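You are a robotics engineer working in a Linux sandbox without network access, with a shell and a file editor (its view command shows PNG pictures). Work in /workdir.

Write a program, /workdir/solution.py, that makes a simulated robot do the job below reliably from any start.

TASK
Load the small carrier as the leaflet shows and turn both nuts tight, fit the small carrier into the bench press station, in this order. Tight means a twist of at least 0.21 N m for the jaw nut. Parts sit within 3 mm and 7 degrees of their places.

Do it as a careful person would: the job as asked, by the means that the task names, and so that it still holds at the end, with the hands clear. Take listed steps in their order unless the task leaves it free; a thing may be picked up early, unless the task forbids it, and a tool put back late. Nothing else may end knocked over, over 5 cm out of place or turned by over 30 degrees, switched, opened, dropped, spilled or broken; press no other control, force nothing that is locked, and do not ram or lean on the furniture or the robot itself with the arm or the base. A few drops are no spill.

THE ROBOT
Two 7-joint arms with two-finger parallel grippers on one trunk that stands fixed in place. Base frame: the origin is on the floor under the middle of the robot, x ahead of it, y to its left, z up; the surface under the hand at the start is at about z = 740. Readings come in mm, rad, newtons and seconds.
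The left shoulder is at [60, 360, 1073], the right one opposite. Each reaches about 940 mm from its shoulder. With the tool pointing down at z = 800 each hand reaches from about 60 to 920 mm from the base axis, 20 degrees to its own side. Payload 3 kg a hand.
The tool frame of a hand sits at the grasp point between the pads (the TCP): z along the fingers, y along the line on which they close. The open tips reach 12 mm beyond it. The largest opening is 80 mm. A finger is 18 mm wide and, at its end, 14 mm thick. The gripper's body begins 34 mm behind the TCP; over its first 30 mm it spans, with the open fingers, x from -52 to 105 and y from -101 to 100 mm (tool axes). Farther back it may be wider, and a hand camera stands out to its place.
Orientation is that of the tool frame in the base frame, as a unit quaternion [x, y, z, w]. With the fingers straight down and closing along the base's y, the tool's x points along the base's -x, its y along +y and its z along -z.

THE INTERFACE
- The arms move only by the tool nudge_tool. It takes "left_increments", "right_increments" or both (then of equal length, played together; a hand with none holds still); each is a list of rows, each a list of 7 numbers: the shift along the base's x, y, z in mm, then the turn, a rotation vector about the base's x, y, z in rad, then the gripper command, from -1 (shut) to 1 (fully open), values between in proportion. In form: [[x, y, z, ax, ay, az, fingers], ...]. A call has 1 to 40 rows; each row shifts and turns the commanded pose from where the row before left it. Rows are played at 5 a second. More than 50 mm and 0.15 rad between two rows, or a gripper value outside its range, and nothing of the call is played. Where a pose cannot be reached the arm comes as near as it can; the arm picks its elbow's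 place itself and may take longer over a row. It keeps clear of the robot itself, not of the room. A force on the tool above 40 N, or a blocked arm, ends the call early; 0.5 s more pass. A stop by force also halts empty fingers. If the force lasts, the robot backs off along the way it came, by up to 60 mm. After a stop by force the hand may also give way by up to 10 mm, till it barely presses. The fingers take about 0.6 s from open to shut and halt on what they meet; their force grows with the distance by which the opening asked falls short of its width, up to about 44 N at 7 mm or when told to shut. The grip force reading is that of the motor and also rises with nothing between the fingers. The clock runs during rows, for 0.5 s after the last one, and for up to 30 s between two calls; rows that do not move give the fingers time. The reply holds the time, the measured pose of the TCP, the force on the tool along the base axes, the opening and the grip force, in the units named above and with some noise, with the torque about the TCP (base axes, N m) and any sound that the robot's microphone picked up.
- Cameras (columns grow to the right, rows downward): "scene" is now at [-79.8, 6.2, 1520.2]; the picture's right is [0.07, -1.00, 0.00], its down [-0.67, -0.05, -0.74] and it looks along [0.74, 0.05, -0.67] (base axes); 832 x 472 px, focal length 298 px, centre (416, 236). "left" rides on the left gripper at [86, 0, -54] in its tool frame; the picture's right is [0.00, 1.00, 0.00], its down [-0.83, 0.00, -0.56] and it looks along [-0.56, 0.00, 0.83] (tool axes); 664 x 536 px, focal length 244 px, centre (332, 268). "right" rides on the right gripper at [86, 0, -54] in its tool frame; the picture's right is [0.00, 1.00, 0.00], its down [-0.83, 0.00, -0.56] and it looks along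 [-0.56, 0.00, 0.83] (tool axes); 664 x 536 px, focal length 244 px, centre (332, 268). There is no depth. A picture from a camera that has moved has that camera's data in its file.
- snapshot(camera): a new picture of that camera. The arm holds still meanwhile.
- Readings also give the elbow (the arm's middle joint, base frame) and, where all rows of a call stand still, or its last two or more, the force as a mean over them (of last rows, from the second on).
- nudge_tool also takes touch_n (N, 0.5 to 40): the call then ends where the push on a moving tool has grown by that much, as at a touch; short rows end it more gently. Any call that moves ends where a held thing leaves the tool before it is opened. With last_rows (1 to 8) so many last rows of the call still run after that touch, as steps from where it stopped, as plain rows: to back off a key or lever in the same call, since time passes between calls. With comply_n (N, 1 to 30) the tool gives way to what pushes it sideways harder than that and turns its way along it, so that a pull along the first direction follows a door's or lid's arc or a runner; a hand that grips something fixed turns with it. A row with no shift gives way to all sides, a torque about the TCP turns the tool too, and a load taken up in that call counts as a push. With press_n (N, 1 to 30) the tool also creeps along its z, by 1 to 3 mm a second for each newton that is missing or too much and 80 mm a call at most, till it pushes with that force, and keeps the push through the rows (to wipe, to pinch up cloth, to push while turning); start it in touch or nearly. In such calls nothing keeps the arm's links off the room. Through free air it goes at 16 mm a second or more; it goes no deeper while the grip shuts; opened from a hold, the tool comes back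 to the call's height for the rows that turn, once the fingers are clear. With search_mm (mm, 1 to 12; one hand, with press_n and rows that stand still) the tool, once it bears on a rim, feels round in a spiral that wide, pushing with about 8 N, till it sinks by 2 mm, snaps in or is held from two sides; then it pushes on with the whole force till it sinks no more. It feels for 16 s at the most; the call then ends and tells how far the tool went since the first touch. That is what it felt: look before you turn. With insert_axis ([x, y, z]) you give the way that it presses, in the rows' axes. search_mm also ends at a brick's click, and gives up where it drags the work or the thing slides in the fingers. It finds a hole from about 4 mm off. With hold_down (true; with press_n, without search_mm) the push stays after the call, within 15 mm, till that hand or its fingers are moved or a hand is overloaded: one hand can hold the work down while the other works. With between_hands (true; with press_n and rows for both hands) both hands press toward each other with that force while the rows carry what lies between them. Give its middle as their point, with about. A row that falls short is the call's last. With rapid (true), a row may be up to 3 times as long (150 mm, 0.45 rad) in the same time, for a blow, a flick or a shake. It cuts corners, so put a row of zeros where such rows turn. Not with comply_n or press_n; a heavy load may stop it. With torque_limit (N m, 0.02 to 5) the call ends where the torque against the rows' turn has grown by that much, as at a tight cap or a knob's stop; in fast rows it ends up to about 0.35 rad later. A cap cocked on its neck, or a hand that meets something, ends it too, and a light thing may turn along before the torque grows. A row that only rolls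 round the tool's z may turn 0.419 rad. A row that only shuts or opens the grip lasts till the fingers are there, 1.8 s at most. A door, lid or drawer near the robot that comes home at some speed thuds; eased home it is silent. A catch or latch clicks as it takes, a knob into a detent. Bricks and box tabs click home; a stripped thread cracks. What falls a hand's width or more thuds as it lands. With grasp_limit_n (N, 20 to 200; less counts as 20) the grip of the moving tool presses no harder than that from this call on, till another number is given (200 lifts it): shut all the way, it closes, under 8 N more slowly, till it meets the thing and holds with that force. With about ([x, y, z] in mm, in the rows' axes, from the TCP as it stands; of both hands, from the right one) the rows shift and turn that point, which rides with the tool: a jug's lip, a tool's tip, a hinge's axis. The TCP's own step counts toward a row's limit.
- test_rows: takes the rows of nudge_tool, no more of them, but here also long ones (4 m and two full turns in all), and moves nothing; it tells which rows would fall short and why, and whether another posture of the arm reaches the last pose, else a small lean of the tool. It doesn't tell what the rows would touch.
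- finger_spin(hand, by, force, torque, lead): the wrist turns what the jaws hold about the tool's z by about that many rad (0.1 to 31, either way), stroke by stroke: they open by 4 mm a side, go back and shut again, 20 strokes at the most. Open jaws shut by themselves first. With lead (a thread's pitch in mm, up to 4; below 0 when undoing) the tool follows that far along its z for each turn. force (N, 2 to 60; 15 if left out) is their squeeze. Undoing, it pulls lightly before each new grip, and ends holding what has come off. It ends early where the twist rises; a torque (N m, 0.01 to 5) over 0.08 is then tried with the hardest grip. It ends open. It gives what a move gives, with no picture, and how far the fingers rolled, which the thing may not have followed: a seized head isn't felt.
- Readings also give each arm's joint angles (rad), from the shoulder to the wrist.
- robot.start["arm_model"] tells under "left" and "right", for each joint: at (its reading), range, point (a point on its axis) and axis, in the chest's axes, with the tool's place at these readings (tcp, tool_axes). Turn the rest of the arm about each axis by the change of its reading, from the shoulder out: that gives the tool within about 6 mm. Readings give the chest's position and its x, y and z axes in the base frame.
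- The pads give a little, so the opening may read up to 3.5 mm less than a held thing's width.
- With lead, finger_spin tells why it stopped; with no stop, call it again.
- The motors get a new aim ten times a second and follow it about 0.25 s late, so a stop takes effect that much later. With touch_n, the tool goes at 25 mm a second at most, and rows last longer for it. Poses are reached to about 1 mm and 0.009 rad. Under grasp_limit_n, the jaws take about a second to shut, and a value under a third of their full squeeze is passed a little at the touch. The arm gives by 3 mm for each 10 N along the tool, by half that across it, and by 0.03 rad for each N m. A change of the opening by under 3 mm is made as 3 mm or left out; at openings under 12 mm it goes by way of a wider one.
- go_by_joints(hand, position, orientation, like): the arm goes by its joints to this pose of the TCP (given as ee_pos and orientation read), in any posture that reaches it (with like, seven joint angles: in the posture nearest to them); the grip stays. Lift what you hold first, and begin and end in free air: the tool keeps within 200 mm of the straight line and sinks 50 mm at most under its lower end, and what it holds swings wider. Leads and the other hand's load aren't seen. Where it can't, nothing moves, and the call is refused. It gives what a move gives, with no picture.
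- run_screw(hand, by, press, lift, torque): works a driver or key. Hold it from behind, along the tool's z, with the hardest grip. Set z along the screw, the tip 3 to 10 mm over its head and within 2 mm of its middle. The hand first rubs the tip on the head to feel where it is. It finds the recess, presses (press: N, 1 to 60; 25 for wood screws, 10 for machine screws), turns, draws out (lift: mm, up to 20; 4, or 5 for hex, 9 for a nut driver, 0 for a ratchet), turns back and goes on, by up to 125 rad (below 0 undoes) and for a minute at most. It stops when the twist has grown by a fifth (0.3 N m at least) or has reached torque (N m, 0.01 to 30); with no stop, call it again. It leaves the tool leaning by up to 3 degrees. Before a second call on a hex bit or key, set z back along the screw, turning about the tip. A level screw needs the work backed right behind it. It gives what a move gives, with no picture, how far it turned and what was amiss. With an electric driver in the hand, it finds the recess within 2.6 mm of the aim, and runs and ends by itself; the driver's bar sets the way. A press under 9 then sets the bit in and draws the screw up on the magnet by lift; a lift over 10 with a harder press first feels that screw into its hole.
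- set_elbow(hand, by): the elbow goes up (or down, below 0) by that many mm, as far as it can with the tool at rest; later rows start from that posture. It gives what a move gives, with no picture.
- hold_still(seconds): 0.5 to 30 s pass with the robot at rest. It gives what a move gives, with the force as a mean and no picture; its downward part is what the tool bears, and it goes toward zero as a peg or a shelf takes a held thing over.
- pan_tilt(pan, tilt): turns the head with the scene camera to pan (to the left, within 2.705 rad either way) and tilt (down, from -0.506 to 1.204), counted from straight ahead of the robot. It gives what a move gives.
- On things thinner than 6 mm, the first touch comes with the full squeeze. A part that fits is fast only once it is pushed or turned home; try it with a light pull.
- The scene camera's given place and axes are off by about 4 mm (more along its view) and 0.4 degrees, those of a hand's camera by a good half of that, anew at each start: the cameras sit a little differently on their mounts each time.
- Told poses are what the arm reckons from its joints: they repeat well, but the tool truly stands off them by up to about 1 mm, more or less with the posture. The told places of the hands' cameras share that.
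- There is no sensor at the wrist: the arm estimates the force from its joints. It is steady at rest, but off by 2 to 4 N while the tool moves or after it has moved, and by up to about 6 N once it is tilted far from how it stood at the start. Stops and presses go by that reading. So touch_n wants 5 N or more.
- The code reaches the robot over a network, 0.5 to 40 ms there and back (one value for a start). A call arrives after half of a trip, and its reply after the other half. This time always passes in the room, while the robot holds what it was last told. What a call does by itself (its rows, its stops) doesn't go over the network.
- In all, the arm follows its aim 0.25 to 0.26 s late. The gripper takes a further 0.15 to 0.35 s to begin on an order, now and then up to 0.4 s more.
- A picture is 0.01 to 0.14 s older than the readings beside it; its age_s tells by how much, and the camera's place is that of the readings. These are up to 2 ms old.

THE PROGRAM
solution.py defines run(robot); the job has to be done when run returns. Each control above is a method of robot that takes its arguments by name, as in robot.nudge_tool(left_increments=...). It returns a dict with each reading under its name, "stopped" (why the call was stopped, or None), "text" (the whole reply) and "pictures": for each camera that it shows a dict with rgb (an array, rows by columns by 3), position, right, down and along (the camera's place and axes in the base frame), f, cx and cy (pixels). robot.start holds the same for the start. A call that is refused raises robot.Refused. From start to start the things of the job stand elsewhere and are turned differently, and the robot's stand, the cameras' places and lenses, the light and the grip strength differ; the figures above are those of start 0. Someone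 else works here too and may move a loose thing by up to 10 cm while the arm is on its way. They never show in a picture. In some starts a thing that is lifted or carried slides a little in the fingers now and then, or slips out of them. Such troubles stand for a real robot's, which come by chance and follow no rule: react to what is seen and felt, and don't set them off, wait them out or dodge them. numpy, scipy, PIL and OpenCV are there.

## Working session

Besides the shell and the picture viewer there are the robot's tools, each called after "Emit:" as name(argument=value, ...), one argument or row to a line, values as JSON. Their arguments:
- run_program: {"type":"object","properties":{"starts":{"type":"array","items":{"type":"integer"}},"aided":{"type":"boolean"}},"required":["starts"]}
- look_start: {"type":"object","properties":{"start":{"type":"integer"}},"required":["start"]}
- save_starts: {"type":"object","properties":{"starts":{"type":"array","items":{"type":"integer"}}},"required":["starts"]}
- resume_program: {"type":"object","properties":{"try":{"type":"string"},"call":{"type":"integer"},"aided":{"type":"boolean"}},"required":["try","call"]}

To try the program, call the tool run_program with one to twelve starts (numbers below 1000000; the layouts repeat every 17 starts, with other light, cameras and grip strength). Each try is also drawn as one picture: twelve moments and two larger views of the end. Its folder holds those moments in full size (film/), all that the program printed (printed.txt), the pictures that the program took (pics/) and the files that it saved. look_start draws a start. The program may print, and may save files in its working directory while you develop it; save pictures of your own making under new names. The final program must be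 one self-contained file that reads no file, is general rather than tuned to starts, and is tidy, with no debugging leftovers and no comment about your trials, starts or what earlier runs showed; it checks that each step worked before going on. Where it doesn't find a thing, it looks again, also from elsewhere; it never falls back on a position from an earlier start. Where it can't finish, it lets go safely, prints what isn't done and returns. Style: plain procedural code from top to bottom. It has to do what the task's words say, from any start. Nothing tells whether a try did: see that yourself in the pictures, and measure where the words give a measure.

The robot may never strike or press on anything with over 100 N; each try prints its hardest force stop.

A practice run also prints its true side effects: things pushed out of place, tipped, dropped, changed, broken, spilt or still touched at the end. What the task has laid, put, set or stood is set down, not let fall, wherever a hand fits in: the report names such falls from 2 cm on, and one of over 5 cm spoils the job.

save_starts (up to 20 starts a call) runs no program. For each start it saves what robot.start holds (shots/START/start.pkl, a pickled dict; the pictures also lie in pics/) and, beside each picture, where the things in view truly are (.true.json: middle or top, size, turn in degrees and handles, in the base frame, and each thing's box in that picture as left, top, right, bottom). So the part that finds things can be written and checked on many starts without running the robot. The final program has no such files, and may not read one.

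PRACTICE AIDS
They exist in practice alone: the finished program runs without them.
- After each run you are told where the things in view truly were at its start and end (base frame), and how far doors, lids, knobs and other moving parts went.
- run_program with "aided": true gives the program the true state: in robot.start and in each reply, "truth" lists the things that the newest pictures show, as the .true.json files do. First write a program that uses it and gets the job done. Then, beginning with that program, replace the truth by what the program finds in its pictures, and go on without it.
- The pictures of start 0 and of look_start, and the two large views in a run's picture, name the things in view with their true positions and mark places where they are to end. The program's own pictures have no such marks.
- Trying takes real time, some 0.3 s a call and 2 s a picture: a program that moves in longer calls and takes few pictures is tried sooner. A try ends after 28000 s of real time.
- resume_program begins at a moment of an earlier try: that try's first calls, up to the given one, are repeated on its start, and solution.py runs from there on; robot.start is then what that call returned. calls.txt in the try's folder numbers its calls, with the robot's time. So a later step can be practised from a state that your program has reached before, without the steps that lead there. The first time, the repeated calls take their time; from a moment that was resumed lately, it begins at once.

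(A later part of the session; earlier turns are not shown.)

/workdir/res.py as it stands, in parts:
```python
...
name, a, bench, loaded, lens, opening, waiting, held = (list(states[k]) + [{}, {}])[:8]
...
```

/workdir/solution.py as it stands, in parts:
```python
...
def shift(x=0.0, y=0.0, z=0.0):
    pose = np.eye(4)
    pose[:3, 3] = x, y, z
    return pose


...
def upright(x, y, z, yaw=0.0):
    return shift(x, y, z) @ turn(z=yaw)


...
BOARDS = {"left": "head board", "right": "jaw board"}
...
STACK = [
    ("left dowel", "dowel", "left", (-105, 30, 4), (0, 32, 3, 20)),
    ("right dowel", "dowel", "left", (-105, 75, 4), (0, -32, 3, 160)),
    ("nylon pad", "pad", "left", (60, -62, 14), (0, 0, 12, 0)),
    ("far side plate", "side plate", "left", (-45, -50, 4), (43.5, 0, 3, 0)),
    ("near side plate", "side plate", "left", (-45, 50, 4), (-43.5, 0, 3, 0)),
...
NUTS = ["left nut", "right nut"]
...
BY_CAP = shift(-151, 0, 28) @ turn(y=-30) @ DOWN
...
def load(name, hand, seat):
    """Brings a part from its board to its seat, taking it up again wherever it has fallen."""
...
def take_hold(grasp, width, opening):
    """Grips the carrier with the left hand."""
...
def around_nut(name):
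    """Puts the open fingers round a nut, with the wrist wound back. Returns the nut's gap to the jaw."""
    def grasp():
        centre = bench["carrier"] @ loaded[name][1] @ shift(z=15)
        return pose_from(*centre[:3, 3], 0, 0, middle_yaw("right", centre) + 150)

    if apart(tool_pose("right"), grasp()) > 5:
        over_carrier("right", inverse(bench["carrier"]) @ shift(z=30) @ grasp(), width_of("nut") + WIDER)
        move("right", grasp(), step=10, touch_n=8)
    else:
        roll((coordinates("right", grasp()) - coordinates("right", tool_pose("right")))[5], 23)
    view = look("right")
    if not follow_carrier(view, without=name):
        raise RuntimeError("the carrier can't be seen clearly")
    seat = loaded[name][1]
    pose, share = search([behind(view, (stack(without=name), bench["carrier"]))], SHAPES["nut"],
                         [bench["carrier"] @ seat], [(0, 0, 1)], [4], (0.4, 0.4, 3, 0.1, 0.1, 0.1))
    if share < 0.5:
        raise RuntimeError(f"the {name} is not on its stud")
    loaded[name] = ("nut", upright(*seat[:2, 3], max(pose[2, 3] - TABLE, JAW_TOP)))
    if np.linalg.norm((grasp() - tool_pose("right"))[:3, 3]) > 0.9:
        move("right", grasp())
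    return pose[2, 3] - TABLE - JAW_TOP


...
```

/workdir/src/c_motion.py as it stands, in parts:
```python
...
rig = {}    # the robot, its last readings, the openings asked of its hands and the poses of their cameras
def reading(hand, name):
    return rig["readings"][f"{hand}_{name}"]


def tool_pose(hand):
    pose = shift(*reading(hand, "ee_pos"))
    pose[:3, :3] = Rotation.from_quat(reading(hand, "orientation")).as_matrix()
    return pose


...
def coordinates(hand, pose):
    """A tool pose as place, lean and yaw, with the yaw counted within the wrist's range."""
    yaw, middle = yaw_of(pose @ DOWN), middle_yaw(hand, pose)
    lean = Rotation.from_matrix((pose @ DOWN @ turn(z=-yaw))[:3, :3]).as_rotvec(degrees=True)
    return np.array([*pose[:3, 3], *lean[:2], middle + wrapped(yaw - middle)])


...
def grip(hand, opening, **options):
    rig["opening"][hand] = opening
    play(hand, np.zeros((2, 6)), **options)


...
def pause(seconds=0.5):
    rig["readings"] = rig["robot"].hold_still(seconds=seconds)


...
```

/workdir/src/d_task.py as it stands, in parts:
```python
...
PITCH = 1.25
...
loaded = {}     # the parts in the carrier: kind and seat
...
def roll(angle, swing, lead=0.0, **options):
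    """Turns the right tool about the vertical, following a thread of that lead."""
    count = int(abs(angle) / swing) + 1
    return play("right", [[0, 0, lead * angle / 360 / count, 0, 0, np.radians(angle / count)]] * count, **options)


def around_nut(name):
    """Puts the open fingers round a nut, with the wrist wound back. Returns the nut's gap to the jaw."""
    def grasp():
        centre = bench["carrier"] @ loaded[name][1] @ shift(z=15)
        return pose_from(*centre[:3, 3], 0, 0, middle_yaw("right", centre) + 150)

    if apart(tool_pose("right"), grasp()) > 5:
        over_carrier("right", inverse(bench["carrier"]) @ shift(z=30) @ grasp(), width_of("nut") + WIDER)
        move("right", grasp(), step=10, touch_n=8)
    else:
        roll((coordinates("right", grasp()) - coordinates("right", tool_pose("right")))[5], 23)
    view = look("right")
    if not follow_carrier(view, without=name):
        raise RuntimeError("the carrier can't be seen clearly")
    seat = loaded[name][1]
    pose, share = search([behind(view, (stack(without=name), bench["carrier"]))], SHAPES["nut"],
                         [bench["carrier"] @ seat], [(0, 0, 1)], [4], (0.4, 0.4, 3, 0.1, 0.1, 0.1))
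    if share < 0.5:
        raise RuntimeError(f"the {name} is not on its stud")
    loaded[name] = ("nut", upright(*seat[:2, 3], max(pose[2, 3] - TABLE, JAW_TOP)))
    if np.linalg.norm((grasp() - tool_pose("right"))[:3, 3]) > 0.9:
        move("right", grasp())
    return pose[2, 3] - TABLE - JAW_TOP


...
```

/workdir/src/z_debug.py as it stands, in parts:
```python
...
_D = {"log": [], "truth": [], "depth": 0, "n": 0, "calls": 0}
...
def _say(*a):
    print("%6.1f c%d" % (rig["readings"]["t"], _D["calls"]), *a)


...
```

```bash
cd /workdir && cat res.py t5.py; grep -n "== tighten \|== load left guide" runs/046_start72/log.txt | tail -5; sed -n 150,227p src/a_shapes.py
```

```text
#!/usr/bin/env python3
"""res.py RUN CALL codefile : build a dev solution that resumes with the state stored at or before CALL"""
import sys, pickle, base64, subprocess
run, call, code = sys.argv[1], int(sys.argv[2]), open(sys.argv[3]).read()
log, states = pickle.load(open(f"/workdir/runs/{run}/log.pkl", "rb"))[:2]
k = max(c for c in states if c <= call)
name, a, bench, loaded, lens, opening, waiting, held = (list(states[k]) + [{}, {}])[:8]
print("state at", k, name, [x for x in a if isinstance(x, str)], "loaded", list(loaded), opening)
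blob = base64.b64encode(pickle.dumps((bench, loaded, lens, opening, waiting, held))).decode()
body = "\n".join("    " + l for l in code.split("\n"))
open("/workdir/src/_res.py", "w").write(f'''

def _run(robot):
    import base64
    b, l, lens, opening, w, h = _pk.loads(base64.b64decode("{blob}"))
    bench.update(b); loaded.update(l); waiting.update(w); held.update(h); rig["lens"] = lens
    rig.update(robot=robot, readings=robot.start, opening=opening)
    _D["calls"] = {call}
{body}
''')
subprocess.run(["./mk.sh", "src/_res.py"], cwd="/workdir")
def nutyaw():
    look("right"); return [(t["yaw"]) for t in sorted([t for t in _D["truth"] if t["name"]=="jaw nut"],key=lambda t:t["centre"][1])]
def yaw(): return coordinates("right",tool_pose("right"))[5]
def trial(lim,ang=60,swing=8):
    y=yaw(); ok=roll(-ang,swing,PITCH,**({"torque_limit":lim} if lim else {}))
    return "%s%.0f"%("" if ok else "S",y-yaw())
for lim,ang,swing,n in ((0.17,200,4,2),(0.2,60,3,1),(0,120,4,2),(0,240,12,2),(0,280,23,4)):
    for k in range(n):
        for name in ("right nut","left nut"):
            around_nut(name)
            grip("right",0)
            r=trial(lim,ang,swing)
            grip("right",47)
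            _say("!!",name,lim,ang,swing,r,nutyaw())
268: 591.2 c377 == tighten right nut
277: 612.7 c388 == tighten left nut
286: 634.9 c399 == tighten right nut
295: 656.2 c410 == tighten left nut
305: 683.7 c425 == load left guide right
        slab(0, 0, 54, 80, 0, 12, 6, corner=5),
        both_sides(lambda s: joined(ring(0, 32 * s, 12, 6.4), rod(0, 66 * s, 3.7, 12, 97),
                                    frame(43.5 * s, 0, 19, 2.55, 25.2, 5), frame(43.5 * s, 0, 19, 8, 32, 6),
                                    box(43.5 * s, 0, 8, 32, 12, 19))),
        frame(-64, 0, 30, 10, 16, 6), box(-64, 0, 10, 16, 0, 30),
        box(-110, 0, 36, 14, 9, 37), box(-149.5, 0, 3.5, 20, 2, 43)),
    "press": joined(
        path([(-73, -100, 30), (-73, 100, 30)], 7), path([(-73, -100, 24), (-73, 100, 24)], 7),
        path([(56, -75, 30), (56, 75, 30)], 7), box(17, 0, 90, 110, 0, 30),
        both_sides(lambda s: joined(path([(x, y * s, 42) for x, y in RAIL_OUTLINE], 6),
                                    path([(x, y * s, 30) for x, y in RAIL_OUTLINE[:3]], 6),
                                    hull([(x, y * s, z) for x, y in RAIL_OUTLINE for z in (30, 42)])))),
    "head board": joined(slab(0, 0, 130, 125, 0, 14, 12, corner=10),
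                         box(-105, 52.5, 7, 30, 13, 14.2), box(-45, 0, 4, 76, 13, 14.2)),
    "jaw board": joined(slab(0, 0, 95, 95, 0, 18, 10, corner=10),
                        box(-65, 0, 7, 73, 17, 18.2), both_sides(lambda s: box(-5.5, 40 * s, 3, 3, 17, 24))),
    "dowel": cylinder(6, 0, 26.4, 1),
    "pad": joined(slab(0, 0, 26, 48, 0, 8, 4, corner=4), both_sides(lambda s: ring(0, 32 * s, 8, 6.4))),
    "side plate": joined(
        both_sides(lambda s: joined(path([(2.7 * s, y, z) for y, z in PLATE_OUTLINE], 3),
                                    path([(-2, 25 * s, 34), (2, 25 * s, 34)], 1),
                                    path([(-2, 13 * s, 46), (2, 13 * s, 46)], 1),
                                    path([(-2, 25 * s, 0), (2, 25 * s, 0)], 1))),
        hull([(x, y, z) for x in (2.7, -2.7) for y, z in PLATE_OUTLINE])),
    "head": joined(
        slab(0, 0, 38.8, 48, 1, 36.6, 5, corner=6), slab(0, 0, 23, 35.8, 36.6, 54, 4, corner=6),
        both_sides(lambda s: ring(0, 18 * s, 53.7, 6))),
    "jaw": joined(slab(0, 0, 18, 80, 0, 10, 5, corner=4),
                  both_sides(lambda s: joined(ring(0, 18 * s, 10, 7.9), ring(0, 66 * s, 10, 4.5)))),
    "nut": joined(cylinder(15, 5.6, 14.6, 0.05), ring(0, 0, 14.6, 4.3), rod(0, 0, 8, 0, 5.6), ring(0, 0, 0, 8)),
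    "guide": joined(cylinder(5.8, 0, 40, 0.6), ring(0, 0, 40, 3.4)),
    "drift": joined(cylinder(7.7, 13, 33, 0.7), rod(0, 0, 2.9, 0, 13)),
}


def finger_solids(opening):
    """The two fingers, in the tool frame."""
    inner = opening / 2
    outline = [(8, -4), (14, -4), (28, -19), (28, -40), (14, -40)]
    return both_sides(lambda s: joined(box(0, s * (inner + 7), 9.5, 7, -5.5, 11),
                                       hull([(x, s * (inner + y), z) for x in (10, -10) for y, z in outline])))


def box_points(x, y, z, gap):
    """Points on the faces of a box that spans the given ranges."""
    steps = [np.linspace(start, end, int(abs(end - start) / gap) + 2) for start, end in (x, y, z)]
    grid = np.stack(np.meshgrid(*steps), -1).reshape(-1, 3)
    return grid[((grid == grid.min(0)) | (grid == grid.max(0))).any(1)]


@functools.cache
def hand_points(opening):
    """Points on the hand, its camera and the wrist, in the tool frame."""
    fingers = [box_points((-half, half), (s * (opening / 2 + inner), s * (opening / 2 + outer)), z, 2.5)
               for half, inner, outer, z in ((9, 0, 15, (-4, 12)), (10, 8, 22, (-12, -4)), (11, 10, 29, (-34, -12)))
               for s in (1, -1)]
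    rest = [box_points(x, (-half, half), z, 4)
            for x, half, z in (((-22, 22), 104, (-42, -33)), ((-32, 32), 104, (-108, -42)),
                               ((-50, -32), 18, (-80, -42)), ((32, 104), 17, (-85, -57)), ((70, 90), 17, (-57, -47)),
                               ((-55, 55), 55, (-150, -108)), ((-70, 70), 70, (-270, -150)))]
    return np.vstack(fingers + rest)


@functools.cache
def forearm_points():
    """Points round the forearm's end, which bulges out along the wrist's axis (y) and runs back along -z."""
    rim = ring(0, 0, 0, 70)["edges"][::2, :2]
    side = [(x, y, z) for x, z in rim for y in range(0, 126, 5)]
    end = [(x * share, 150 - 25 * share ** 2, z * share) for x, z in rim for share in np.arange(0.1, 1, 0.08)]
    return np.vstack([side, end, box_points((-50, 50), (60, 130), (-150, 0), 5)])


def pad_edges(opening):
    """The edges of the black pads that the hand's camera sees, in the tool frame."""
    runs = [((8.7, 1, 9.7), (8.7, 8, 9.7)), ((8.7, 9.45, 9.4), (8.7, 9.6, -3.1)),
            ((6.7, 9.25, -4.6), (-7.3, 9.25, -4.6)),
            ((-9.3, 3, -5), (-9.3, 8, -5)), ((-9.3, 0.4, 0.9), (-9.3, 0.4, -3.6))]
    return joined(*[path([(x, s * (opening / 2 + y), z) for x, y, z in run], 0.8) for run in runs for s in (1, -1)])
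```

```bash
cd /workdir && cat > t10.py <<'E'
def nutyaw():
    rig["robot"].snapshot(camera="right"); N=sorted([t for t in _D["truth"] if t["name"]=="jaw nut"],key=lambda t:-t["centre"][1]); J=[t for t in _D["truth"] if t["name"]=="clamp jaw"]
    return [(t["yaw"]+90) for t in N],[(t["tilt"],t["foot_top_z"]) for t in N+J]
def yaw(): return coordinates("right",tool_pose("right"))[5]
def sweep(name,angles):
    y=yaw(); out=[]
    for a in angles:
        roll(a,3,PITCH); pause(0.5)
        out.append("%.1f:%.2f"%(yaw()-y,reading("right","ft_torque")[2]))
    _say("!!",name," ".join(out),nutyaw())
for name in ("left nut","right nut"):
    around_nut(name)
    roll(-100,23)
    _say("!!",name,nutyaw())
    grip("right",0)
    sweep(name,[0.2,-0.2]*2)
    for k in range(2):
        sweep(name,[2]*8)
        sweep(name,[-2]*10)
    sweep(name,[5]*9)
    sweep(name,[-5]*12)
    grip("right",47)
E
./res.py 046_start72 410 t10.py
```

```text
1755 solution.py
state at 410 tighten ['left nut'] loaded ['left dowel', 'right dowel', 'nylon pad', 'far side plate', 'near side plate', 'finned head', 'clamp jaw', 'left nut', 'right nut'] {'left': 0, 'right': 47.0}
```

Emit:
resume_program(
  try="046_start72",
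  call=410,
  aided=true,
)

```text
start 72: the program ran to its end; ended at 910 s after 280 calls; force stops 0; side effects: sc carrier is still touched; picture: runs/047_start72/film.png
truly, at the start (base frame, mm): small carrier middle [673.0, 50.0, 789.0], turned -93.0 degrees; carrier dowel middle [595.0, 427.0, 757.0], turned -99.0 degrees; side plate middle [650.0, 393.0, 767.0], turned -99.0 degrees; carrier dowel middle [588.0, 383.0, 757.0], turned -99.0 degrees; side plate middle [635.0, 294.0, 767.0], turned -99.0 degrees; nylon pad middle [736.0, 266.0, 758.0], turned -99.0 degrees; finned head middle [756.0, 388.0, 781.0], turned -99.0 degrees; clamp jaw middle [736.0, -150.0, 763.0], turned -92.0 degrees; short guide middle [611.0, -80.0, 764.0], turned -92.0 degrees; guide drift middle [608.0, -168.0, 761.0], turned -92.0 degrees; short guide middle [610.0, -124.0, 764.0], turned -92.0 degrees; guide drift middle [607.0, -212.0, 761.0], turned -92.0 degrees; jaw nut middle [670.0, -108.0, 765.0], turned -92.0 degrees; jaw nut middle [667.0, -188.0, 765.0], turned -92.0 degrees; bench press station top [910.0, 90.0, 770.0], turned -90.0 degrees; jaw board middle [674.0, -148.0, 752.0], turned -92.0 degrees
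truly, at the end (base frame, mm): small carrier middle [589.0, 83.0, 789.0], turned -93.0 degrees; carrier dowel middle [637.0, 49.0, 756.0], turned -92.0 degrees; side plate middle [595.0, 83.0, 766.0], turned -93.0 degrees; carrier dowel middle [640.0, 112.0, 756.0], turned -92.0 degrees; side plate middle [682.0, 78.0, 766.0], turned -93.0 degrees; nylon pad middle [638.0, 81.0, 756.0], turned -93.0 degrees; finned head middle [638.0, 80.0, 787.0], turned -93.0 degrees; clamp jaw middle [639.0, 81.0, 819.0], turned -93.0 degrees; short guide middle [611.0, -80.0, 764.0], turned -92.0 degrees; guide drift middle [608.0, -168.0, 761.0], turned -92.0 degrees; short guide middle [610.0, -124.0, 764.0], turned -92.0 degrees; guide drift middle [607.0, -212.0, 761.0], turned -92.0 degrees; jaw nut middle [635.0, 14.0, 831.0], turned 163.0 degrees; jaw nut middle [642.0, 146.0, 831.0], turned -93.0 degrees; bench press station top [910.0, 90.0, 770.0], turned -90.0 degrees; jaw board middle [674.0, -148.0, 752.0], turned -92.0 degrees
```

```bash
cd /workdir && grep '!!' runs/047_start72/log.txt
```

```text
 671.7 c419 !! left nut ([-3.0, 250.0], [(0, [824.0, 839.0]), (0, [824.0, 839.0]), (0, [814.0, 824.0])])
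 680.5 c429 !! left nut 0.0:-0.01 0.0:-0.07 0.0:-0.02 0.0:-0.03 ([-3.0, 250.0], [(0, [824.0, 839.0]), (0, [824.0, 839.0]), (0, [814.0, 824.0])])
 694.4 c446 !! left nut 1.9:-0.02 3.8:0.01 5.8:-0.07 7.8:-0.01 9.7:0.01 11.7:-0.01 13.8:-0.06 15.7:0.00 ([13.0, 251.0], [(0, [824.0, 839.0]), (0, [824.0, 839.0]), (0, [814.0, 824.0])])
 711.7 c467 !! left nut -1.4:0.10 -3.3:0.16 -5.6:0.11 -7.5:0.10 -9.4:0.19 -11.5:0.19 -13.2:0.20 -15.5:0.23 -17.4:0.22 -19.5:0.29 ([-3.0, 250.0], [(0, [824.0, 839.0]), (0, [824.0, 839.0]), (0, [814.0, 824.0])])
 725.6 c484 !! left nut 1.6:0.02 3.6:0.02 5.6:0.03 7.5:0.02 9.6:-0.07 11.6:0.09 13.7:0.01 15.6:-0.01 ([12.0, 251.0], [(0, [824.0, 839.0]), (0, [824.0, 839.0]), (0, [814.0, 824.0])])
 743.0 c505 !! left nut -1.6:0.20 -3.5:0.13 -5.4:0.16 -7.6:0.16 -9.4:0.18 -11.6:0.19 -13.5:0.15 -15.6:0.16 -17.1:0.45 -18.9:0.56 ([-3.0, 250.0], [(0, [824.0, 839.0]), (0, [824.0, 839.0]), (0, [814.0, 824.0])])
 760.4 c524 !! left nut 3.9:0.03 9.0:-0.02 14.0:-0.01 18.9:-0.01 23.9:-0.03 28.8:-0.01 34.1:-0.07 39.0:0.02 43.8:0.03 ([39.0, 251.0], [(0, [824.0, 839.0]), (0, [824.0, 839.0]), (0, [814.0, 824.0])])
 783.6 c549 !! left nut -4.6:0.10 -9.4:0.11 -14.6:0.17 -19.5:0.17 -24.5:0.09 -29.6:0.17 -34.4:0.20 -39.6:0.18 -43.8:0.61 -48.8:0.45 -54.2:0.42 -59.4:0.28 ([-3.0, 251.0], [(0, [824.0, 839.0]), (0, [824.0, 839.0]), (0, [814.0, 824.0])])
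 796.7 c559 !! right nut ([-3.0, 251.0], [(0, [824.0, 839.0]), (0, [824.0, 839.0]), (0, [814.0, 824.0])])
 805.7 c569 !! right nut 0.3:-0.14 0.4:-0.10 0.4:-0.03 0.4:-0.12 ([-3.0, 251.0], [(0, [824.0, 839.0]), (0, [824.0, 839.0]), (0, [814.0, 824.0])])
 819.6 c586 !! right nut 1.2:-0.30 3.4:-0.12 5.3:-0.22 7.5:-0.02 9.5:0.04 11.4:0.08 13.8:0.02 15.6:0.03 ([-3.0, 252.0], [(0, [824.0, 839.0]), (0, [824.0, 839.0]), (0, [814.0, 824.0])])
 837.0 c607 !! right nut -1.2:0.43 -3.3:0.26 -5.3:0.22 -7.5:0.26 -9.0:0.35 -11.5:0.23 -13.4:0.27 -15.4:0.20 -17.5:0.24 -19.4:0.14 ([-3.0, 250.0], [(0, [824.0, 839.0]), (0, [824.0, 839.0]), (0, [814.0, 824.0])])
 850.9 c624 !! right nut 1.2:-0.22 3.0:-0.12 5.3:-0.11 7.0:-0.01 9.0:-0.21 11.3:-0.20 13.1:-0.30 15.7:-0.11 ([-3.0, 253.0], [(0, [824.0, 839.0]), (0, [824.0, 839.0]), (0, [814.0, 824.0])])
 868.4 c645 !! right nut -1.6:0.18 -3.8:0.23 -5.5:0.18 -7.9:0.21 -9.9:0.09 -11.7:0.18 -14.0:0.19 -15.9:0.07 -17.9:0.06 -20.2:-0.02 ([-3.0, 252.0], [(0, [824.0, 839.0]), (0, [824.0, 839.0]), (0, [814.0, 824.0])])
 885.8 c664 !! right nut 4.6:-0.32 9.8:-0.24 14.8:-0.03 20.2:-0.09 25.1:-0.15 29.9:-0.33 34.6:-0.48 39.9:-0.03 44.8:-0.08 ([-3.0, 255.0], [(0, [824.0, 839.0]), (0, [824.0, 839.0]), (0, [814.0, 824.0])])
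 909.1 c689 !! right nut -4.6:0.19 -9.6:-0.23 -14.4:0.03 -18.9:0.47 -24.3:0.32 -29.1:0.31 -34.4:0.23 -39.5:0.06 -44.6:0.13 -49.0:0.36 -53.9:0.29 -59.1:0.24 ([-3.0, 253.0], [(0, [824.0, 839.0]), (0, [824.0, 839.0]), (0, [814.0, 824.0])])
```

```bash
cd /workdir && grep -n "== run_down\|== tighten" runs/046_start72/log.txt | head -4; cat > t11.py <<'E'
def nutyaw():
    rig["robot"].snapshot(camera="right"); N=sorted([t for t in _D["truth"] if t["name"]=="jaw nut"],key=lambda t:-t["centre"][1]); J=[t for t in _D["truth"] if t["name"]=="clamp jaw"]
    return [(t["yaw"]+90) for t in N],[(t["tilt"],t["foot_top_z"]) for t in N+J]
def yaw(): return coordinates("right",tool_pose("right"))[5]
def sweep(name,angles):
    y=yaw(); out=[]
    for a in angles:
        roll(a,5,PITCH); pause(0.5)
        out.append("%.0f:%.2f"%(yaw()-y,reading("right","ft_torque")[2]))
    _say("!!",name," ".join(out),nutyaw())
name="right nut"
for k in range(6):
    around_nut(name); grip("right",0); roll(-300,23,PITCH); grip("right",47)
    loaded[name] = ("nut", shift(z=-300 / 360 * PITCH) @ loaded[name][1])
    _say("!!",name,nutyaw())
for k in range(4):
    around_nut(name); grip("right",0)
    sweep(name,[-15]*10); sweep(name,[-15]*10)
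    grip("right",47)
    loaded[name] = ("nut", shift(z=-300 / 360 * PITCH) @ loaded[name][1])
E
sed -i 's/upright(\*seat\[:2, 3\], max(pose\[2, 3\] - TABLE, JAW_TOP))/&/' src/d_task.py; ./res.py 046_start72 218 t11.py; sed -i 's/max(pose\[2, 3\] - TABLE, JAW_TOP)/pose[2, 3] - TABLE/' solution.py
```

```text
122: 283.1 c211 == tighten_nuts
127: 297.9 c218 == run_down left nut
168: 379.5 c264 == run_down right nut
215: 465.0 c315 == tighten right nut
1753 solution.py
state at 218 run_down ['left nut'] loaded ['left dowel', 'right dowel', 'nylon pad', 'far side plate', 'near side plate', 'finned head', 'clamp jaw', 'left nut', 'right nut'] {'left': 0, 'right': 80}
```

Emit:
resume_program(
  try="046_start72",
  call=218,
  aided=true,
)

```text
start 72: the program ran to its end; ended at 604 s after 240 calls; force stops 0; side effects: sc carrier is still touched; picture: runs/048_start72/film.png
truly, at the start (base frame, mm): small carrier middle [673.0, 50.0, 789.0], turned -93.0 degrees; carrier dowel middle [595.0, 427.0, 757.0], turned -99.0 degrees; side plate middle [650.0, 393.0, 767.0], turned -99.0 degrees; carrier dowel middle [588.0, 383.0, 757.0], turned -99.0 degrees; side plate middle [635.0, 294.0, 767.0], turned -99.0 degrees; nylon pad middle [736.0, 266.0, 758.0], turned -99.0 degrees; finned head middle [756.0, 388.0, 781.0], turned -99.0 degrees; clamp jaw middle [736.0, -150.0, 763.0], turned -92.0 degrees; short guide middle [611.0, -80.0, 764.0], turned -92.0 degrees; guide drift middle [608.0, -168.0, 761.0], turned -92.0 degrees; short guide middle [610.0, -124.0, 764.0], turned -92.0 degrees; guide drift middle [607.0, -212.0, 761.0], turned -92.0 degrees; jaw nut middle [670.0, -108.0, 765.0], turned -92.0 degrees; jaw nut middle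 [667.0, -188.0, 765.0], turned -92.0 degrees; bench press station top [910.0, 90.0, 770.0], turned -90.0 degrees; jaw board middle [674.0, -148.0, 752.0], turned -92.0 degrees
truly, at the end (base frame, mm): small carrier middle [592.0, 88.0, 789.0], turned -91.0 degrees; carrier dowel middle [641.0, 55.0, 756.0], turned -91.0 degrees; side plate middle [598.0, 88.0, 766.0], turned -91.0 degrees; carrier dowel middle [642.0, 119.0, 756.0], turned -90.0 degrees; side plate middle [685.0, 87.0, 766.0], turned -91.0 degrees; nylon pad middle [641.0, 87.0, 756.0], turned -91.0 degrees; finned head middle [641.0, 88.0, 787.0], turned -91.0 degrees; clamp jaw middle [641.0, 87.0, 823.0], turned -91.0 degrees; short guide middle [611.0, -80.0, 764.0], turned -92.0 degrees; guide drift middle [608.0, -168.0, 761.0], turned -92.0 degrees; short guide middle [610.0, -124.0, 764.0], turned -92.0 degrees; guide drift middle [607.0, -212.0, 761.0], turned -92.0 degrees; jaw nut middle [640.0, 21.0, 829.0], turned -1.0 degrees; jaw nut middle [643.0, 153.0, 842.0], turned -92.0 degrees; bench press station top [910.0, 90.0, 770.0], turned -90.0 degrees; jaw board middle [674.0, -148.0, 752.0], turned -92.0 degrees
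```

```bash
cd /workdir && grep '!!' runs/048_start72/log.txt; grep "around_nut nut" runs/048_start72/log.txt | cut -c1-120
```

```text
 317.4 c229 !! right nut ([-1.0, 61.0], [(0, [831.0, 846.0]), (0, [830.0, 845.0]), (0, [814.0, 824.0])])
 329.4 c237 !! right nut ([-1.0, 121.0], [(0, [831.0, 846.0]), (0, [829.0, 844.0]), (0, [814.0, 824.0])])
 340.1 c244 !! right nut ([-1.0, 182.0], [(0, [831.0, 846.0]), (0, [828.0, 843.0]), (0, [814.0, 824.0])])
 353.6 c252 !! right nut ([-1.0, 242.0], [(0, [831.0, 846.0]), (0, [827.0, 842.0]), (0, [814.0, 824.0])])
 364.8 c259 !! right nut ([-1.0, -58.0], [(0, [831.0, 846.0]), (0, [826.0, 841.0]), (0, [814.0, 824.0])])
 376.6 c266 !! right nut ([-1.0, 2.0], [(0, [831.0, 846.0]), (0, [825.0, 840.0]), (0, [814.0, 824.0])])
 406.9 c292 !! right nut -15:0.09 -30:0.07 -45:0.08 -60:0.11 -75:0.17 -90:0.02 -105:0.09 -120:0.00 -135:0.08 -150:0.08 ([-1.0, 212.0], [(0, [831.0, 846.0]), (0, [825.0, 840.0]), (0, [814.0, 824.0])])
 431.9 c313 !! right nut -15:-0.10 -30:0.02 -45:0.05 -60:0.02 -75:0.04 -90:0.02 -105:0.11 -120:0.05 -135:-0.03 -150:-0.04 ([-1.0, 62.0], [(0, [831.0, 846.0]), (0, [824.0, 839.0]), (0, [814.0, 824.0])])
 465.3 c340 !! right nut -15:-0.05 -30:0.11 -45:0.15 -60:0.08 -75:0.06 -90:0.09 -105:0.03 -120:0.03 -135:0.12 -150:0.15 ([-1.0, -88.0], [(0, [831.0, 846.0]), (0, [824.0, 839.0]), (1, [813.0, 826.0])])
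 488.7 c361 !! right nut -15:0.07 -30:0.07 -45:0.07 -60:0.09 -75:-0.02 -90:0.03 -105:0.15 -120:0.06 -135:0.12 -150:0.08 ([-1.0, 122.0], [(0, [831.0, 846.0]), (0, [823.0, 838.0]), (2, [812.0, 828.0])])
 523.3 c388 !! right nut -15:0.19 -30:0.19 -45:0.11 -60:0.12 -75:0.05 -90:0.11 -105:0.09 -120:0.09 -135:0.06 -150:0.12 ([-1.0, -28.0], [(0, [831.0, 846.0]), (0, [823.0, 838.0]), (4, [811.0, 831.0])])
 546.6 c409 !! right nut -15:0.04 -30:0.15 -45:0.08 -60:0.04 -75:0.10 -90:0.04 -105:0.08 -120:0.05 -135:0.04 -150:0.07 ([-2.0, 182.0], [(5, [832.0, 849.0]), (0, [822.0, 837.0]), (5, [810.0, 834.0])])
 579.2 c436 !! right nut -15:0.05 -30:0.10 -45:-0.02 -60:0.09 -75:0.07 -90:0.10 -105:0.44 -120:0.17 -135:0.43 -150:0.10 ([-2.0, 89.0], [(6, [833.0, 851.0]), (0, [822.0, 837.0]), (6, [810.0, 836.0])])
 602.6 c457 !! right nut -15:0.45 -30:0.03 -45:0.46 -60:0.03 -75:0.49 -90:0.07 -104:0.47 -120:0.13 -135:0.51 -150:0.10 ([-2.0, 89.0], [(6, [833.0, 851.0]), (0, [822.0, 837.0]), (6, [810.0, 836.0])])
 310.1 c225   #225 around_nut nut (640.8 23.0 831.2 y179.6 t0.0) share 0.83 | true-est [ 0.2 -0. ] z [831.0, 846.0] yaw 
 321.8 c232   #232 around_nut nut (641.0 22.7 830.3 y-0.5 t0.0) share 0.89 | true-est [ 0.  -0.7] z [830.0, 845.0] yaw 6
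 333.8 c240   #240 around_nut nut (640.4 22.7 829.7 y-0.6 t0.0) share 0.75 | true-est [-0.4 -0.7] z [829.0, 844.0] yaw 1
 344.6 c247   #247 around_nut nut (640.4 22.6 828.3 y-0.6 t0.0) share 0.78 | true-est [-0.4 -0.6] z [828.0, 843.0] yaw 1
 357.9 c255   #255 around_nut nut (640.4 22.4 827.5 y-0.8 t0.0) share 0.82 | true-est [-0.4 -0.4] z [827.0, 842.0] yaw 2
 369.1 c262   #262 around_nut nut (640.9 22.5 826.3 y-0.7 t0.0) share 0.85 | true-est [-0.9 -0.5] z [826.0, 841.0] yaw -
 380.9 c269   #269 around_nut nut (640.4 21.8 825.5 y-0.9 t0.0) share 0.81 | true-est [-0.4  0.2] z [825.0, 840.0] yaw 2
 438.4 c317   #317 around_nut nut (640.5 22.2 824.2 y-0.7 t0.0) share 0.76 | true-est [-0.5 -0.2] z [824.0, 839.0] yaw 6
 495.5 c365   #365 around_nut nut (640.6 22.2 823.1 y-0.7 t0.0) share 0.85 | true-est [-0.6 -0.2] z [823.0, 838.0] yaw 1
 552.9 c413   #413 around_nut nut (640.5 21.8 822.4 y-0.9 t0.0) share 0.77 | true-est [-0.5 -0.8] z [822.0, 837.0] yaw 1
```

```bash
cd /workdir && cat > t12.py <<'E'
def nutyaw():
    rig["robot"].snapshot(camera="right"); N=sorted([t for t in _D["truth"] if t["name"]=="jaw nut"],key=lambda t:-t["centre"][1]); J=[t for t in _D["truth"] if t["name"]=="clamp jaw"]
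    return [(t["yaw"]+90) for t in N],[(t["tilt"],t["foot_top_z"]) for t in N+J]
def yaw(): return coordinates("right",tool_pose("right"))[5]
def sweep(name,angles):
    y=yaw(); out=[]
    for a in angles:
        roll(a,5,PITCH); pause(0.5)
        out.append("%.0f:%.2f"%(yaw()-y,reading("right","ft_torque")[2]))
    _say("!!",name," ".join(out),nutyaw())
def at(name,wind):
    around_nut(name)
    if wind: roll(-wind,23)
    grip("right",0)
at("left nut",280); roll(270,12,PITCH); grip("right",47); _say("!! L undone",nutyaw())
at("right nut",250); sweep("R undo",[3]*8); sweep("R redo",[-3]*12); sweep("R undo",[15]*12); grip("right",47)
at("left nut",0); roll(-220,12,PITCH); sweep("L on",[-8]*10); grip("right",47)
at("left nut",0); sweep("L on",[-8]*10); sweep("L on",[-8]*10); grip("right",47)
E
./res.py 046_start72 410 t12.py
```

```text
1751 solution.py
state at 410 tighten ['left nut'] loaded ['left dowel', 'right dowel', 'nylon pad', 'far side plate', 'near side plate', 'finned head', 'clamp jaw', 'left nut', 'right nut'] {'left': 0, 'right': 47.0}
```

Emit:
resume_program(
  try="046_start72",
  call=410,
  aided=true,
)

```text
start 72: the program ran to its end; ended at 843 s after 169 calls; force stops 0; side effects: sc carrier is still touched; picture: runs/049_start72/film.png
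truly, at the start (base frame, mm): small carrier middle [673.0, 50.0, 789.0], turned -93.0 degrees; carrier dowel middle [595.0, 427.0, 757.0], turned -99.0 degrees; side plate middle [650.0, 393.0, 767.0], turned -99.0 degrees; carrier dowel middle [588.0, 383.0, 757.0], turned -99.0 degrees; side plate middle [635.0, 294.0, 767.0], turned -99.0 degrees; nylon pad middle [736.0, 266.0, 758.0], turned -99.0 degrees; finned head middle [756.0, 388.0, 781.0], turned -99.0 degrees; clamp jaw middle [736.0, -150.0, 763.0], turned -92.0 degrees; short guide middle [611.0, -80.0, 764.0], turned -92.0 degrees; guide drift middle [608.0, -168.0, 761.0], turned -92.0 degrees; short guide middle [610.0, -124.0, 764.0], turned -92.0 degrees; guide drift middle [607.0, -212.0, 761.0], turned -92.0 degrees; jaw nut middle [670.0, -108.0, 765.0], turned -92.0 degrees; jaw nut middle [667.0, -188.0, 765.0], turned -92.0 degrees; bench press station top [910.0, 90.0, 770.0], turned -90.0 degrees; jaw board middle [674.0, -148.0, 752.0], turned -92.0 degrees
truly, at the end (base frame, mm): small carrier middle [589.0, 83.0, 789.0], turned -93.0 degrees; side plate middle [595.0, 83.0, 766.0], turned -93.0 degrees; side plate middle [682.0, 79.0, 766.0], turned -93.0 degrees; finned head middle [638.0, 81.0, 787.0], turned -93.0 degrees; clamp jaw middle [638.0, 81.0, 819.0], turned -93.0 degrees; short guide middle [611.0, -80.0, 764.0], turned -92.0 degrees; guide drift middle [608.0, -168.0, 761.0], turned -92.0 degrees; short guide middle [610.0, -124.0, 764.0], turned -92.0 degrees; guide drift middle [607.0, -212.0, 761.0], turned -92.0 degrees; jaw nut middle [635.0, 15.0, 832.0], turned -20.0 degrees; jaw nut middle [642.0, 147.0, 831.0], turned -93.0 degrees; head board middle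 [687.0, 336.0, 747.0], turned -99.0 degrees; jaw board middle [674.0, -148.0, 752.0], turned -92.0 degrees
```

```bash
cd /workdir && grep '!!' runs/049_start72/log.txt
```

```text
 681.8 c422 !! L undone ([268.0, 251.0], [(0, [825.0, 840.0]), (0, [824.0, 839.0]), (1, [813.0, 825.0])])
 707.7 c448 !! R undo 3:0.04 6:0.08 9:-0.05 12:-0.01 15:0.01 18:0.02 21:0.04 24:0.09 ([268.0, -85.0], [(0, [825.0, 840.0]), (0, [824.0, 839.0]), (1, [814.0, 825.0])])
 728.5 c473 !! R redo -3:0.16 -6:0.16 -9:0.16 -12:0.19 -15:0.16 -18:0.19 -21:0.19 -24:0.20 -27:0.28 -30:0.15 -33:0.19 -36:0.24 ([268.0, 251.0], [(0, [825.0, 840.0]), (0, [824.0, 839.0]), (1, [813.0, 825.0])])
 756.5 c498 !! R undo 14:0.05 29:0.01 44:0.16 59:0.02 74:0.01 89:-0.01 104:0.06 119:0.05 135:0.01 149:0.00 164:0.06 179:-0.02 ([268.0, 70.0], [(0, [825.0, 840.0]), (0, [824.0, 839.0]), (0, [814.0, 824.0])])
 794.3 c530 !! L on -8:0.15 -16:0.07 -24:0.04 -32:0.05 -40:0.15 -48:0.08 -56:0.20 -63:0.25 -71:0.34 -79:0.30 ([-3.0, 70.0], [(0, [824.0, 839.0]), (0, [824.0, 839.0]), (0, [814.0, 824.0])])
 822.7 c557 !! L on -7:0.17 -15:0.39 -23:0.33 -32:0.24 -40:0.02 -47:0.56 -55:0.48 -64:0.35 -72:0.03 -79:0.51 ([-3.0, 70.0], [(0, [824.0, 839.0]), (0, [824.0, 839.0]), (0, [814.0, 824.0])])
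 842.1 c578 !! L on -9:0.36 -17:0.27 -25:0.30 -32:0.47 -40:0.37 -49:0.13 -56:0.31 -64:0.39 -73:0.27 -81:0.04 ([-3.0, 70.0], [(0, [824.0, 839.0]), (0, [824.0, 839.0]), (0, [814.0, 824.0])])
```

```bash
cd /workdir && grep -n "== load" runs/046_start72/log.txt | sed -n 6,10p; cat > t13.py <<'E'
def nutyaw():
    rig["robot"].snapshot(camera="right"); N=sorted([t for t in _D["truth"] if t["name"]=="jaw nut"],key=lambda t:-t["centre"][1])
    return [(t["yaw"]+90) for t in N],[(t["tilt"],t["foot_top_z"]) for t in N]
for name, kind, hand, place, seat in STACK[7:]:
    waiting[name] = (kind, BOARDS[hand], upright(*place, seat[3]))
    load(name, hand, upright(*seat))
take_hold(BY_CAP, 40, 60)
for name in NUTS:
    for k in range(12):
        around_nut(name); grip("right",0); roll(-300,23,PITCH); grip("right",47)
        loaded[name] = ("nut", shift(z=-300 / 360 * PITCH) @ loaded[name][1])
        _say("!!",name,nutyaw())
E
c=$(grep "== load clamp jaw" runs/046_start72/log.txt | sed 's/.* c\([0-9]*\) .*/\1/'); echo $c; ./res.py 046_start72 $c t13.py; sed -i 's/max(pose\[2, 3\] - TABLE, JAW_TOP)/pose[2, 3] - TABLE/' solution.py
```

```text
72: 172.0 c128 == load finned head left
84: 200.3 c148 == load clamp jaw right
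98: 235.1 c171 == load left nut right
110: 260.1 c191 == load right nut right
305: 683.7 c425 == load left guide right
148
1745 solution.py
state at 148 load ['clamp jaw', 'right'] loaded ['left dowel', 'right dowel', 'nylon pad', 'far side plate', 'near side plate', 'finned head'] {'left': 56.0, 'right': 80}
```

Emit:
resume_program(
  try="046_start72",
  call=148,
  aided=true,
)

```text
start 72: the program ran to its end; ended at 565 s after 237 calls; force stops 0; side effects: sc carrier is still touched; picture: runs/050_start72/film.png
truly, at the start (base frame, mm): small carrier middle [673.0, 50.0, 789.0], turned -93.0 degrees; carrier dowel middle [595.0, 427.0, 757.0], turned -99.0 degrees; side plate middle [650.0, 393.0, 767.0], turned -99.0 degrees; carrier dowel middle [588.0, 383.0, 757.0], turned -99.0 degrees; side plate middle [635.0, 294.0, 767.0], turned -99.0 degrees; nylon pad middle [736.0, 266.0, 758.0], turned -99.0 degrees; finned head middle [756.0, 388.0, 781.0], turned -99.0 degrees; clamp jaw middle [736.0, -150.0, 763.0], turned -92.0 degrees; short guide middle [611.0, -80.0, 764.0], turned -92.0 degrees; guide drift middle [608.0, -168.0, 761.0], turned -92.0 degrees; short guide middle [610.0, -124.0, 764.0], turned -92.0 degrees; guide drift middle [607.0, -212.0, 761.0], turned -92.0 degrees; jaw nut middle [670.0, -108.0, 765.0], turned -92.0 degrees; jaw nut middle [667.0, -188.0, 765.0], turned -92.0 degrees; bench press station top [910.0, 90.0, 770.0], turned -90.0 degrees; jaw board middle [674.0, -148.0, 752.0], turned -92.0 degrees
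truly, at the end (base frame, mm): small carrier middle [592.0, 85.0, 789.0], turned -93.0 degrees; side plate middle [598.0, 84.0, 766.0], turned -93.0 degrees; side plate middle [685.0, 80.0, 766.0], turned -93.0 degrees; nylon pad middle [641.0, 83.0, 756.0], turned -93.0 degrees; finned head middle [641.0, 83.0, 787.0], turned -92.0 degrees; clamp jaw middle [736.0, -150.0, 763.0], turned -92.0 degrees; short guide middle [611.0, -80.0, 764.0], turned -92.0 degrees; guide drift middle [608.0, -168.0, 761.0], turned -92.0 degrees; short guide middle [610.0, -124.0, 764.0], turned -92.0 degrees; guide drift middle [607.0, -212.0, 761.0], turned -92.0 degrees; jaw nut middle [638.0, 16.0, 831.0], turned -93.0 degrees; jaw nut middle [645.0, 148.0, 831.0], turned -93.0 degrees; jaw board middle [674.0, -148.0, 752.0], turned -92.0 degrees; head board middle [687.0, 336.0, 747.0], turned -99.0 degrees
```

```bash
cd /workdir && grep '!!' runs/050_start72/log.txt; tail -5 runs/050_start72/printed.txt
```

```text
 283.9 c207 !! left nut ([59.0, -1.0], [(0, [830.0, 845.0]), (0, [831.0, 846.0])])
 295.9 c215 !! left nut ([119.0, -1.0], [(0, [829.0, 844.0]), (0, [831.0, 846.0])])
 306.9 c222 !! left nut ([179.0, -1.0], [(0, [828.0, 843.0]), (0, [831.0, 846.0])])
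 318.7 c230 !! left nut ([239.0, -1.0], [(0, [827.0, 842.0]), (0, [831.0, 846.0])])
 330.4 c237 !! left nut ([-61.0, -2.0], [(0, [826.0, 841.0]), (0, [831.0, 846.0])])
 342.0 c244 !! left nut ([-1.0, -2.0], [(0, [825.0, 840.0]), (0, [831.0, 846.0])])
 353.8 c252 !! left nut ([58.0, -2.0], [(0, [824.0, 839.0]), (0, [831.0, 846.0])])
 365.4 c259 !! left nut ([-1.0, -2.0], [(0, [824.0, 839.0]), (0, [831.0, 846.0])])
 377.4 c267 !! left nut ([-1.0, -2.0], [(0, [824.0, 839.0]), (0, [831.0, 846.0])])
 389.2 c275 !! left nut ([-1.0, -2.0], [(0, [824.0, 839.0]), (0, [831.0, 846.0])])
 401.1 c283 !! left nut ([-1.0, -2.0], [(0, [824.0, 839.0]), (0, [831.0, 846.0])])
 413.3 c291 !! left nut ([-1.0, -2.0], [(0, [824.0, 839.0]), (0, [831.0, 846.0])])
 434.3 c302 !! right nut ([-1.0, 59.0], [(0, [824.0, 839.0]), (0, [830.0, 845.0])])
 445.3 c309 !! right nut ([-1.0, 121.0], [(0, [824.0, 839.0]), (0, [829.0, 844.0])])
 457.3 c317 !! right nut ([-1.0, 182.0], [(0, [824.0, 839.0]), (0, [828.0, 843.0])])
 468.8 c324 !! right nut ([-1.0, 242.0], [(0, [824.0, 839.0]), (0, [827.0, 842.0])])
 479.9 c331 !! right nut ([-1.0, -58.0], [(0, [824.0, 839.0]), (0, [826.0, 841.0])])
 491.5 c338 !! right nut ([-1.0, 2.0], [(0, [824.0, 839.0]), (0, [825.0, 840.0])])
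 503.8 c346 !! right nut ([-1.0, 62.0], [(0, [824.0, 839.0]), (0, [824.0, 839.0])])
 515.8 c353 !! right nut ([-2.0, -3.0], [(0, [824.0, 839.0]), (0, [824.0, 839.0])])
 528.3 c361 !! right nut ([-2.0, -3.0], [(0, [824.0, 839.0]), (0, [824.0, 839.0])])
 540.4 c369 !! right nut ([-2.0, -3.0], [(0, [824.0, 839.0]), (0, [824.0, 839.0])])
 553.1 c377 !! right nut ([-2.0, -3.0], [(0, [824.0, 839.0]), (0, [824.0, 839.0])])
 565.3 c385 !! right nut ([-3.0, -3.0], [(0, [824.0, 839.0]), (0, [824.0, 839.0])])
```

```bash
cd /workdir && cat > t14.py <<'E'
def nutyaw():
    rig["robot"].snapshot(camera="right"); N=sorted([t for t in _D["truth"] if t["name"]=="jaw nut"],key=lambda t:-t["centre"][1]); J=[t for t in _D["truth"] if t["name"]=="clamp jaw"];C=[t for t in _D["truth"] if t["name"]=="small carrier"]
    return [(t["yaw"]-C[0]["yaw"]+180)%360-180 for t in N],[(t["tilt"],t["foot_top_z"]) for t in N+J]
def yaw(): return coordinates("right",tool_pose("right"))[5]
def sweep(name,angles):
    y=yaw(); out=[]
    for a in angles:
        roll(a,5,PITCH); pause(0.5)
        out.append("%.0f:%.2f"%(yaw()-y,reading("right","ft_torque")[2]))
    _say("!!",name," ".join(out),nutyaw())
for name in NUTS:
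    for k in range(7):
        around_nut(name); grip("right",0); roll(-300,23,PITCH); grip("right",47)
        loaded[name] = ("nut", shift(z=-300 / 360 * PITCH) @ loaded[name][1])
    _say("!!",name,nutyaw())
for k in range(8):
    for name in NUTS[::-1]:
        around_nut(name); grip("right",0); sweep(name,[-8]*5 if k==0 else [-4]*5); grip("right",47)
for k in range(2):
    for name in NUTS[::-1]:
        around_nut(name); grip("right",0); roll(-250,12,PITCH); grip("right",47); _say("!! slip",name,nutyaw())
for name in NUTS[::-1]:
    around_nut(name); roll(-100,23); grip("right",0); sweep("undo "+name,[2]*10); sweep("redo "+name,[-2]*14); grip("right",47)
E
./res.py 046_start72 218 t14.py
```

```text
1756 solution.py
state at 218 run_down ['left nut'] loaded ['left dowel', 'right dowel', 'nylon pad', 'far side plate', 'near side plate', 'finned head', 'clamp jaw', 'left nut', 'right nut'] {'left': 0, 'right': 80}
```

Emit:
resume_program(
  try="046_start72",
  call=218,
  aided=true,
)

```text
start 72: the program ran to its end; ended at 988 s after 585 calls; force stops 0; side effects: sc carrier is still touched; picture: runs/051_start72/film.png
truly, at the start (base frame, mm): small carrier middle [673.0, 50.0, 789.0], turned -93.0 degrees; carrier dowel middle [595.0, 427.0, 757.0], turned -99.0 degrees; side plate middle [650.0, 393.0, 767.0], turned -99.0 degrees; carrier dowel middle [588.0, 383.0, 757.0], turned -99.0 degrees; side plate middle [635.0, 294.0, 767.0], turned -99.0 degrees; nylon pad middle [736.0, 266.0, 758.0], turned -99.0 degrees; finned head middle [756.0, 388.0, 781.0], turned -99.0 degrees; clamp jaw middle [736.0, -150.0, 763.0], turned -92.0 degrees; short guide middle [611.0, -80.0, 764.0], turned -92.0 degrees; guide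 drift middle [608.0, -168.0, 761.0], turned -92.0 degrees; short guide middle [610.0, -124.0, 764.0], turned -92.0 degrees; guide drift middle [607.0, -212.0, 761.0], turned -92.0 degrees; jaw nut middle [670.0, -108.0, 765.0], turned -92.0 degrees; jaw nut middle [667.0, -188.0, 765.0], turned -92.0 degrees; bench press station top [910.0, 90.0, 770.0], turned -90.0 degrees; jaw board middle [674.0, -148.0, 752.0], turned -92.0 degrees
truly, at the end (base frame, mm): small carrier middle [590.0, 87.0, 789.0], turned -92.0 degrees; side plate middle [596.0, 87.0, 766.0], turned -91.0 degrees; side plate middle [683.0, 84.0, 766.0], turned -92.0 degrees; nylon pad middle [639.0, 85.0, 756.0], turned -92.0 degrees; finned head middle [638.0, 85.0, 787.0], turned -92.0 degrees; clamp jaw middle [639.0, 86.0, 819.0], turned -92.0 degrees; short guide middle [611.0, -80.0, 764.0], turned -92.0 degrees; guide drift middle [608.0, -168.0, 761.0], turned -92.0 degrees; short guide middle [610.0, -124.0, 764.0], turned -92.0 degrees; jaw nut middle [637.0, 19.0, 831.0], turned -154.0 degrees; jaw nut middle [641.0, 151.0, 831.0], turned -159.0 degrees; head board middle [687.0, 336.0, 747.0], turned -99.0 degrees; jaw board middle [674.0, -148.0, 752.0], turned -92.0 degrees
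```

```bash
cd /workdir && grep '!!' runs/051_start72/log.txt | sed 's/(0, \[824.0, 839.0\])/n/g'; tail -5 runs/051_start72/printed.txt
```

```text
 387.9 c268 !! left nut ([57.0, 1.0], [n, (0, [831.0, 846.0]), (0, [814.0, 824.0])])
 479.0 c318 !! right nut ([57.0, 62.0], [n, n, (0, [814.0, 824.0])])
 495.6 c333 !! right nut -8:0.11 -16:0.06 -24:0.10 -32:0.06 -40:0.15 ([57.0, 22.0], [n, n, (0, [814.0, 824.0])])
 517.2 c353 !! left nut -8:0.09 -16:-0.05 -24:0.00 -32:0.07 -40:0.04 ([17.0, 22.0], [n, n, (0, [814.0, 824.0])])
 536.7 c373 !! right nut -4:0.01 -8:0.06 -12:0.13 -16:0.21 -20:0.19 ([17.0, 2.0], [n, n, (0, [814.0, 824.0])])
 556.6 c393 !! left nut -4:0.13 -8:0.03 -12:0.09 -16:0.14 -20:0.14 ([-4.0, 2.0], [n, n, (0, [814.0, 824.0])])
 577.0 c414 !! right nut -4:0.21 -8:0.24 -12:0.18 -16:0.15 -20:0.14 ([-4.0, -17.0], [n, n, (0, [814.0, 824.0])])
 596.7 c434 !! left nut -4:0.24 -8:0.13 -12:0.23 -16:0.27 -20:0.21 ([-24.0, -17.0], [n, n, (0, [814.0, 824.0])])
 616.5 c454 !! right nut -4:0.23 -8:0.30 -11:0.30 -15:0.33 -19:0.36 ([-24.0, -36.0], [n, n, (0, [814.0, 824.0])])
 635.4 c474 !! left nut -4:0.09 -8:0.13 -12:0.13 -16:0.12 -20:0.20 ([-37.0, -36.0], [n, n, (0, [814.0, 824.0])])
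 655.0 c494 !! right nut -4:0.20 -8:0.10 -12:0.28 -16:0.27 -20:0.28 ([-37.0, -44.0], [n, n, (0, [814.0, 824.0])])
 675.0 c515 !! left nut -4:0.37 -8:0.14 -12:0.11 -16:0.22 -20:0.26 ([-40.0, -44.0], [n, n, (0, [814.0, 824.0])])
 694.0 c535 !! right nut -4:0.17 -8:0.29 -12:0.15 -16:0.15 -20:0.11 ([-40.0, -45.0], [n, n, (0, [814.0, 824.0])])
 713.2 c555 !! left nut -4:0.34 -8:0.47 -12:0.55 -16:0.32 -20:0.18 ([-50.0, -44.0], [n, n, (0, [814.0, 824.0])])
 732.2 c575 !! right nut -4:0.26 -7:0.04 -12:0.16 -16:-0.05 -19:0.24 ([-50.0, -45.0], [n, n, (0, [814.0, 824.0])])
 752.8 c596 !! left nut -4:0.31 -8:0.39 -12:0.25 -15:0.48 -20:0.53 ([-63.0, -45.0], [n, n, (0, [814.0, 824.0])])
 772.9 c617 !! right nut -4:0.17 -8:0.31 -12:0.15 -16:0.05 -20:-0.01 ([-63.0, -45.0], [n, n, (0, [814.0, 824.0])])
 792.0 c637 !! left nut -4:0.23 -8:0.13 -12:0.08 -16:0.20 -19:0.31 ([-64.0, -45.0], [n, n, (0, [814.0, 824.0])])
 809.4 c650 !! slip right nut ([-63.0, -66.0], [n, n, (0, [814.0, 824.0])])
 831.1 c661 !! slip left nut ([-66.0, -66.0], [n, n, (0, [814.0, 824.0])])
 851.8 c672 !! slip right nut ([-66.0, -68.0], [n, n, (0, [814.0, 824.0])])
 873.1 c683 !! slip left nut ([-67.0, -68.0], [n, n, (0, [814.0, 824.0])])
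 906.9 c713 !! undo right nut 1:-0.31 4:-0.37 6:-0.18 8:-0.27 10:-0.17 12:-0.32 14:-0.40 16:-0.09 17:-0.13 20:-0.07 ([-66.0, -49.0], [n, n, (0, [814.0, 824.0])])
 931.2 c742 !! redo right nut -2:0.15 -3:0.06 -5:0.12 -7:0.38 -9:0.29 -11:0.34 -13:0.46 -15:0.40 -17:0.44 -19:0.36 -21:0.36 -23:0.38 -25:0.33 -27:0.36 ([-67.0, -62.0], [n, n, (0, [814.0, 824.0])])
 963.1 c773 !! undo left nut 2:-0.21 4:-0.12 6:-0.06 8:-0.13 10:-0.14 12:-0.12 14:0.01 16:0.03 18:0.08 20:-0.06 ([-64.0, -62.0], [n, n, (0, [814.0, 824.0])])
 987.3 c802 !! redo left nut -1:0.31 -3:0.36 -5:0.37 -8:0.37 -10:0.35 -12:0.25 -14:0.26 -16:0.25 -18:0.22 -20:0.22 -22:0.19 -24:0.09 -26:0.08 -28:0.21 ([-67.0, -62.0], [n, n, (0, [814.0, 824.0])])
```

```bash
cd /workdir && sed -e 's/upright(\*place, seat\[3\])/upright(*place, seat[3] + (70 if name == "left nut" else -40))/' -e 's/range(12)/range(9)/' t13.py > t15.py && sed -i 's/^take_hold(BY_CAP, 40, 60)/&\n_say("!! before",nutyaw())/' t15.py && ./res.py 046_start72 148 t15.py; sed -i 's/max(pose\[2, 3\] - TABLE, JAW_TOP)/pose[2, 3] - TABLE/' solution.py
```

```text
1746 solution.py
state at 148 load ['clamp jaw', 'right'] loaded ['left dowel', 'right dowel', 'nylon pad', 'far side plate', 'near side plate', 'finned head'] {'left': 56.0, 'right': 80}
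```

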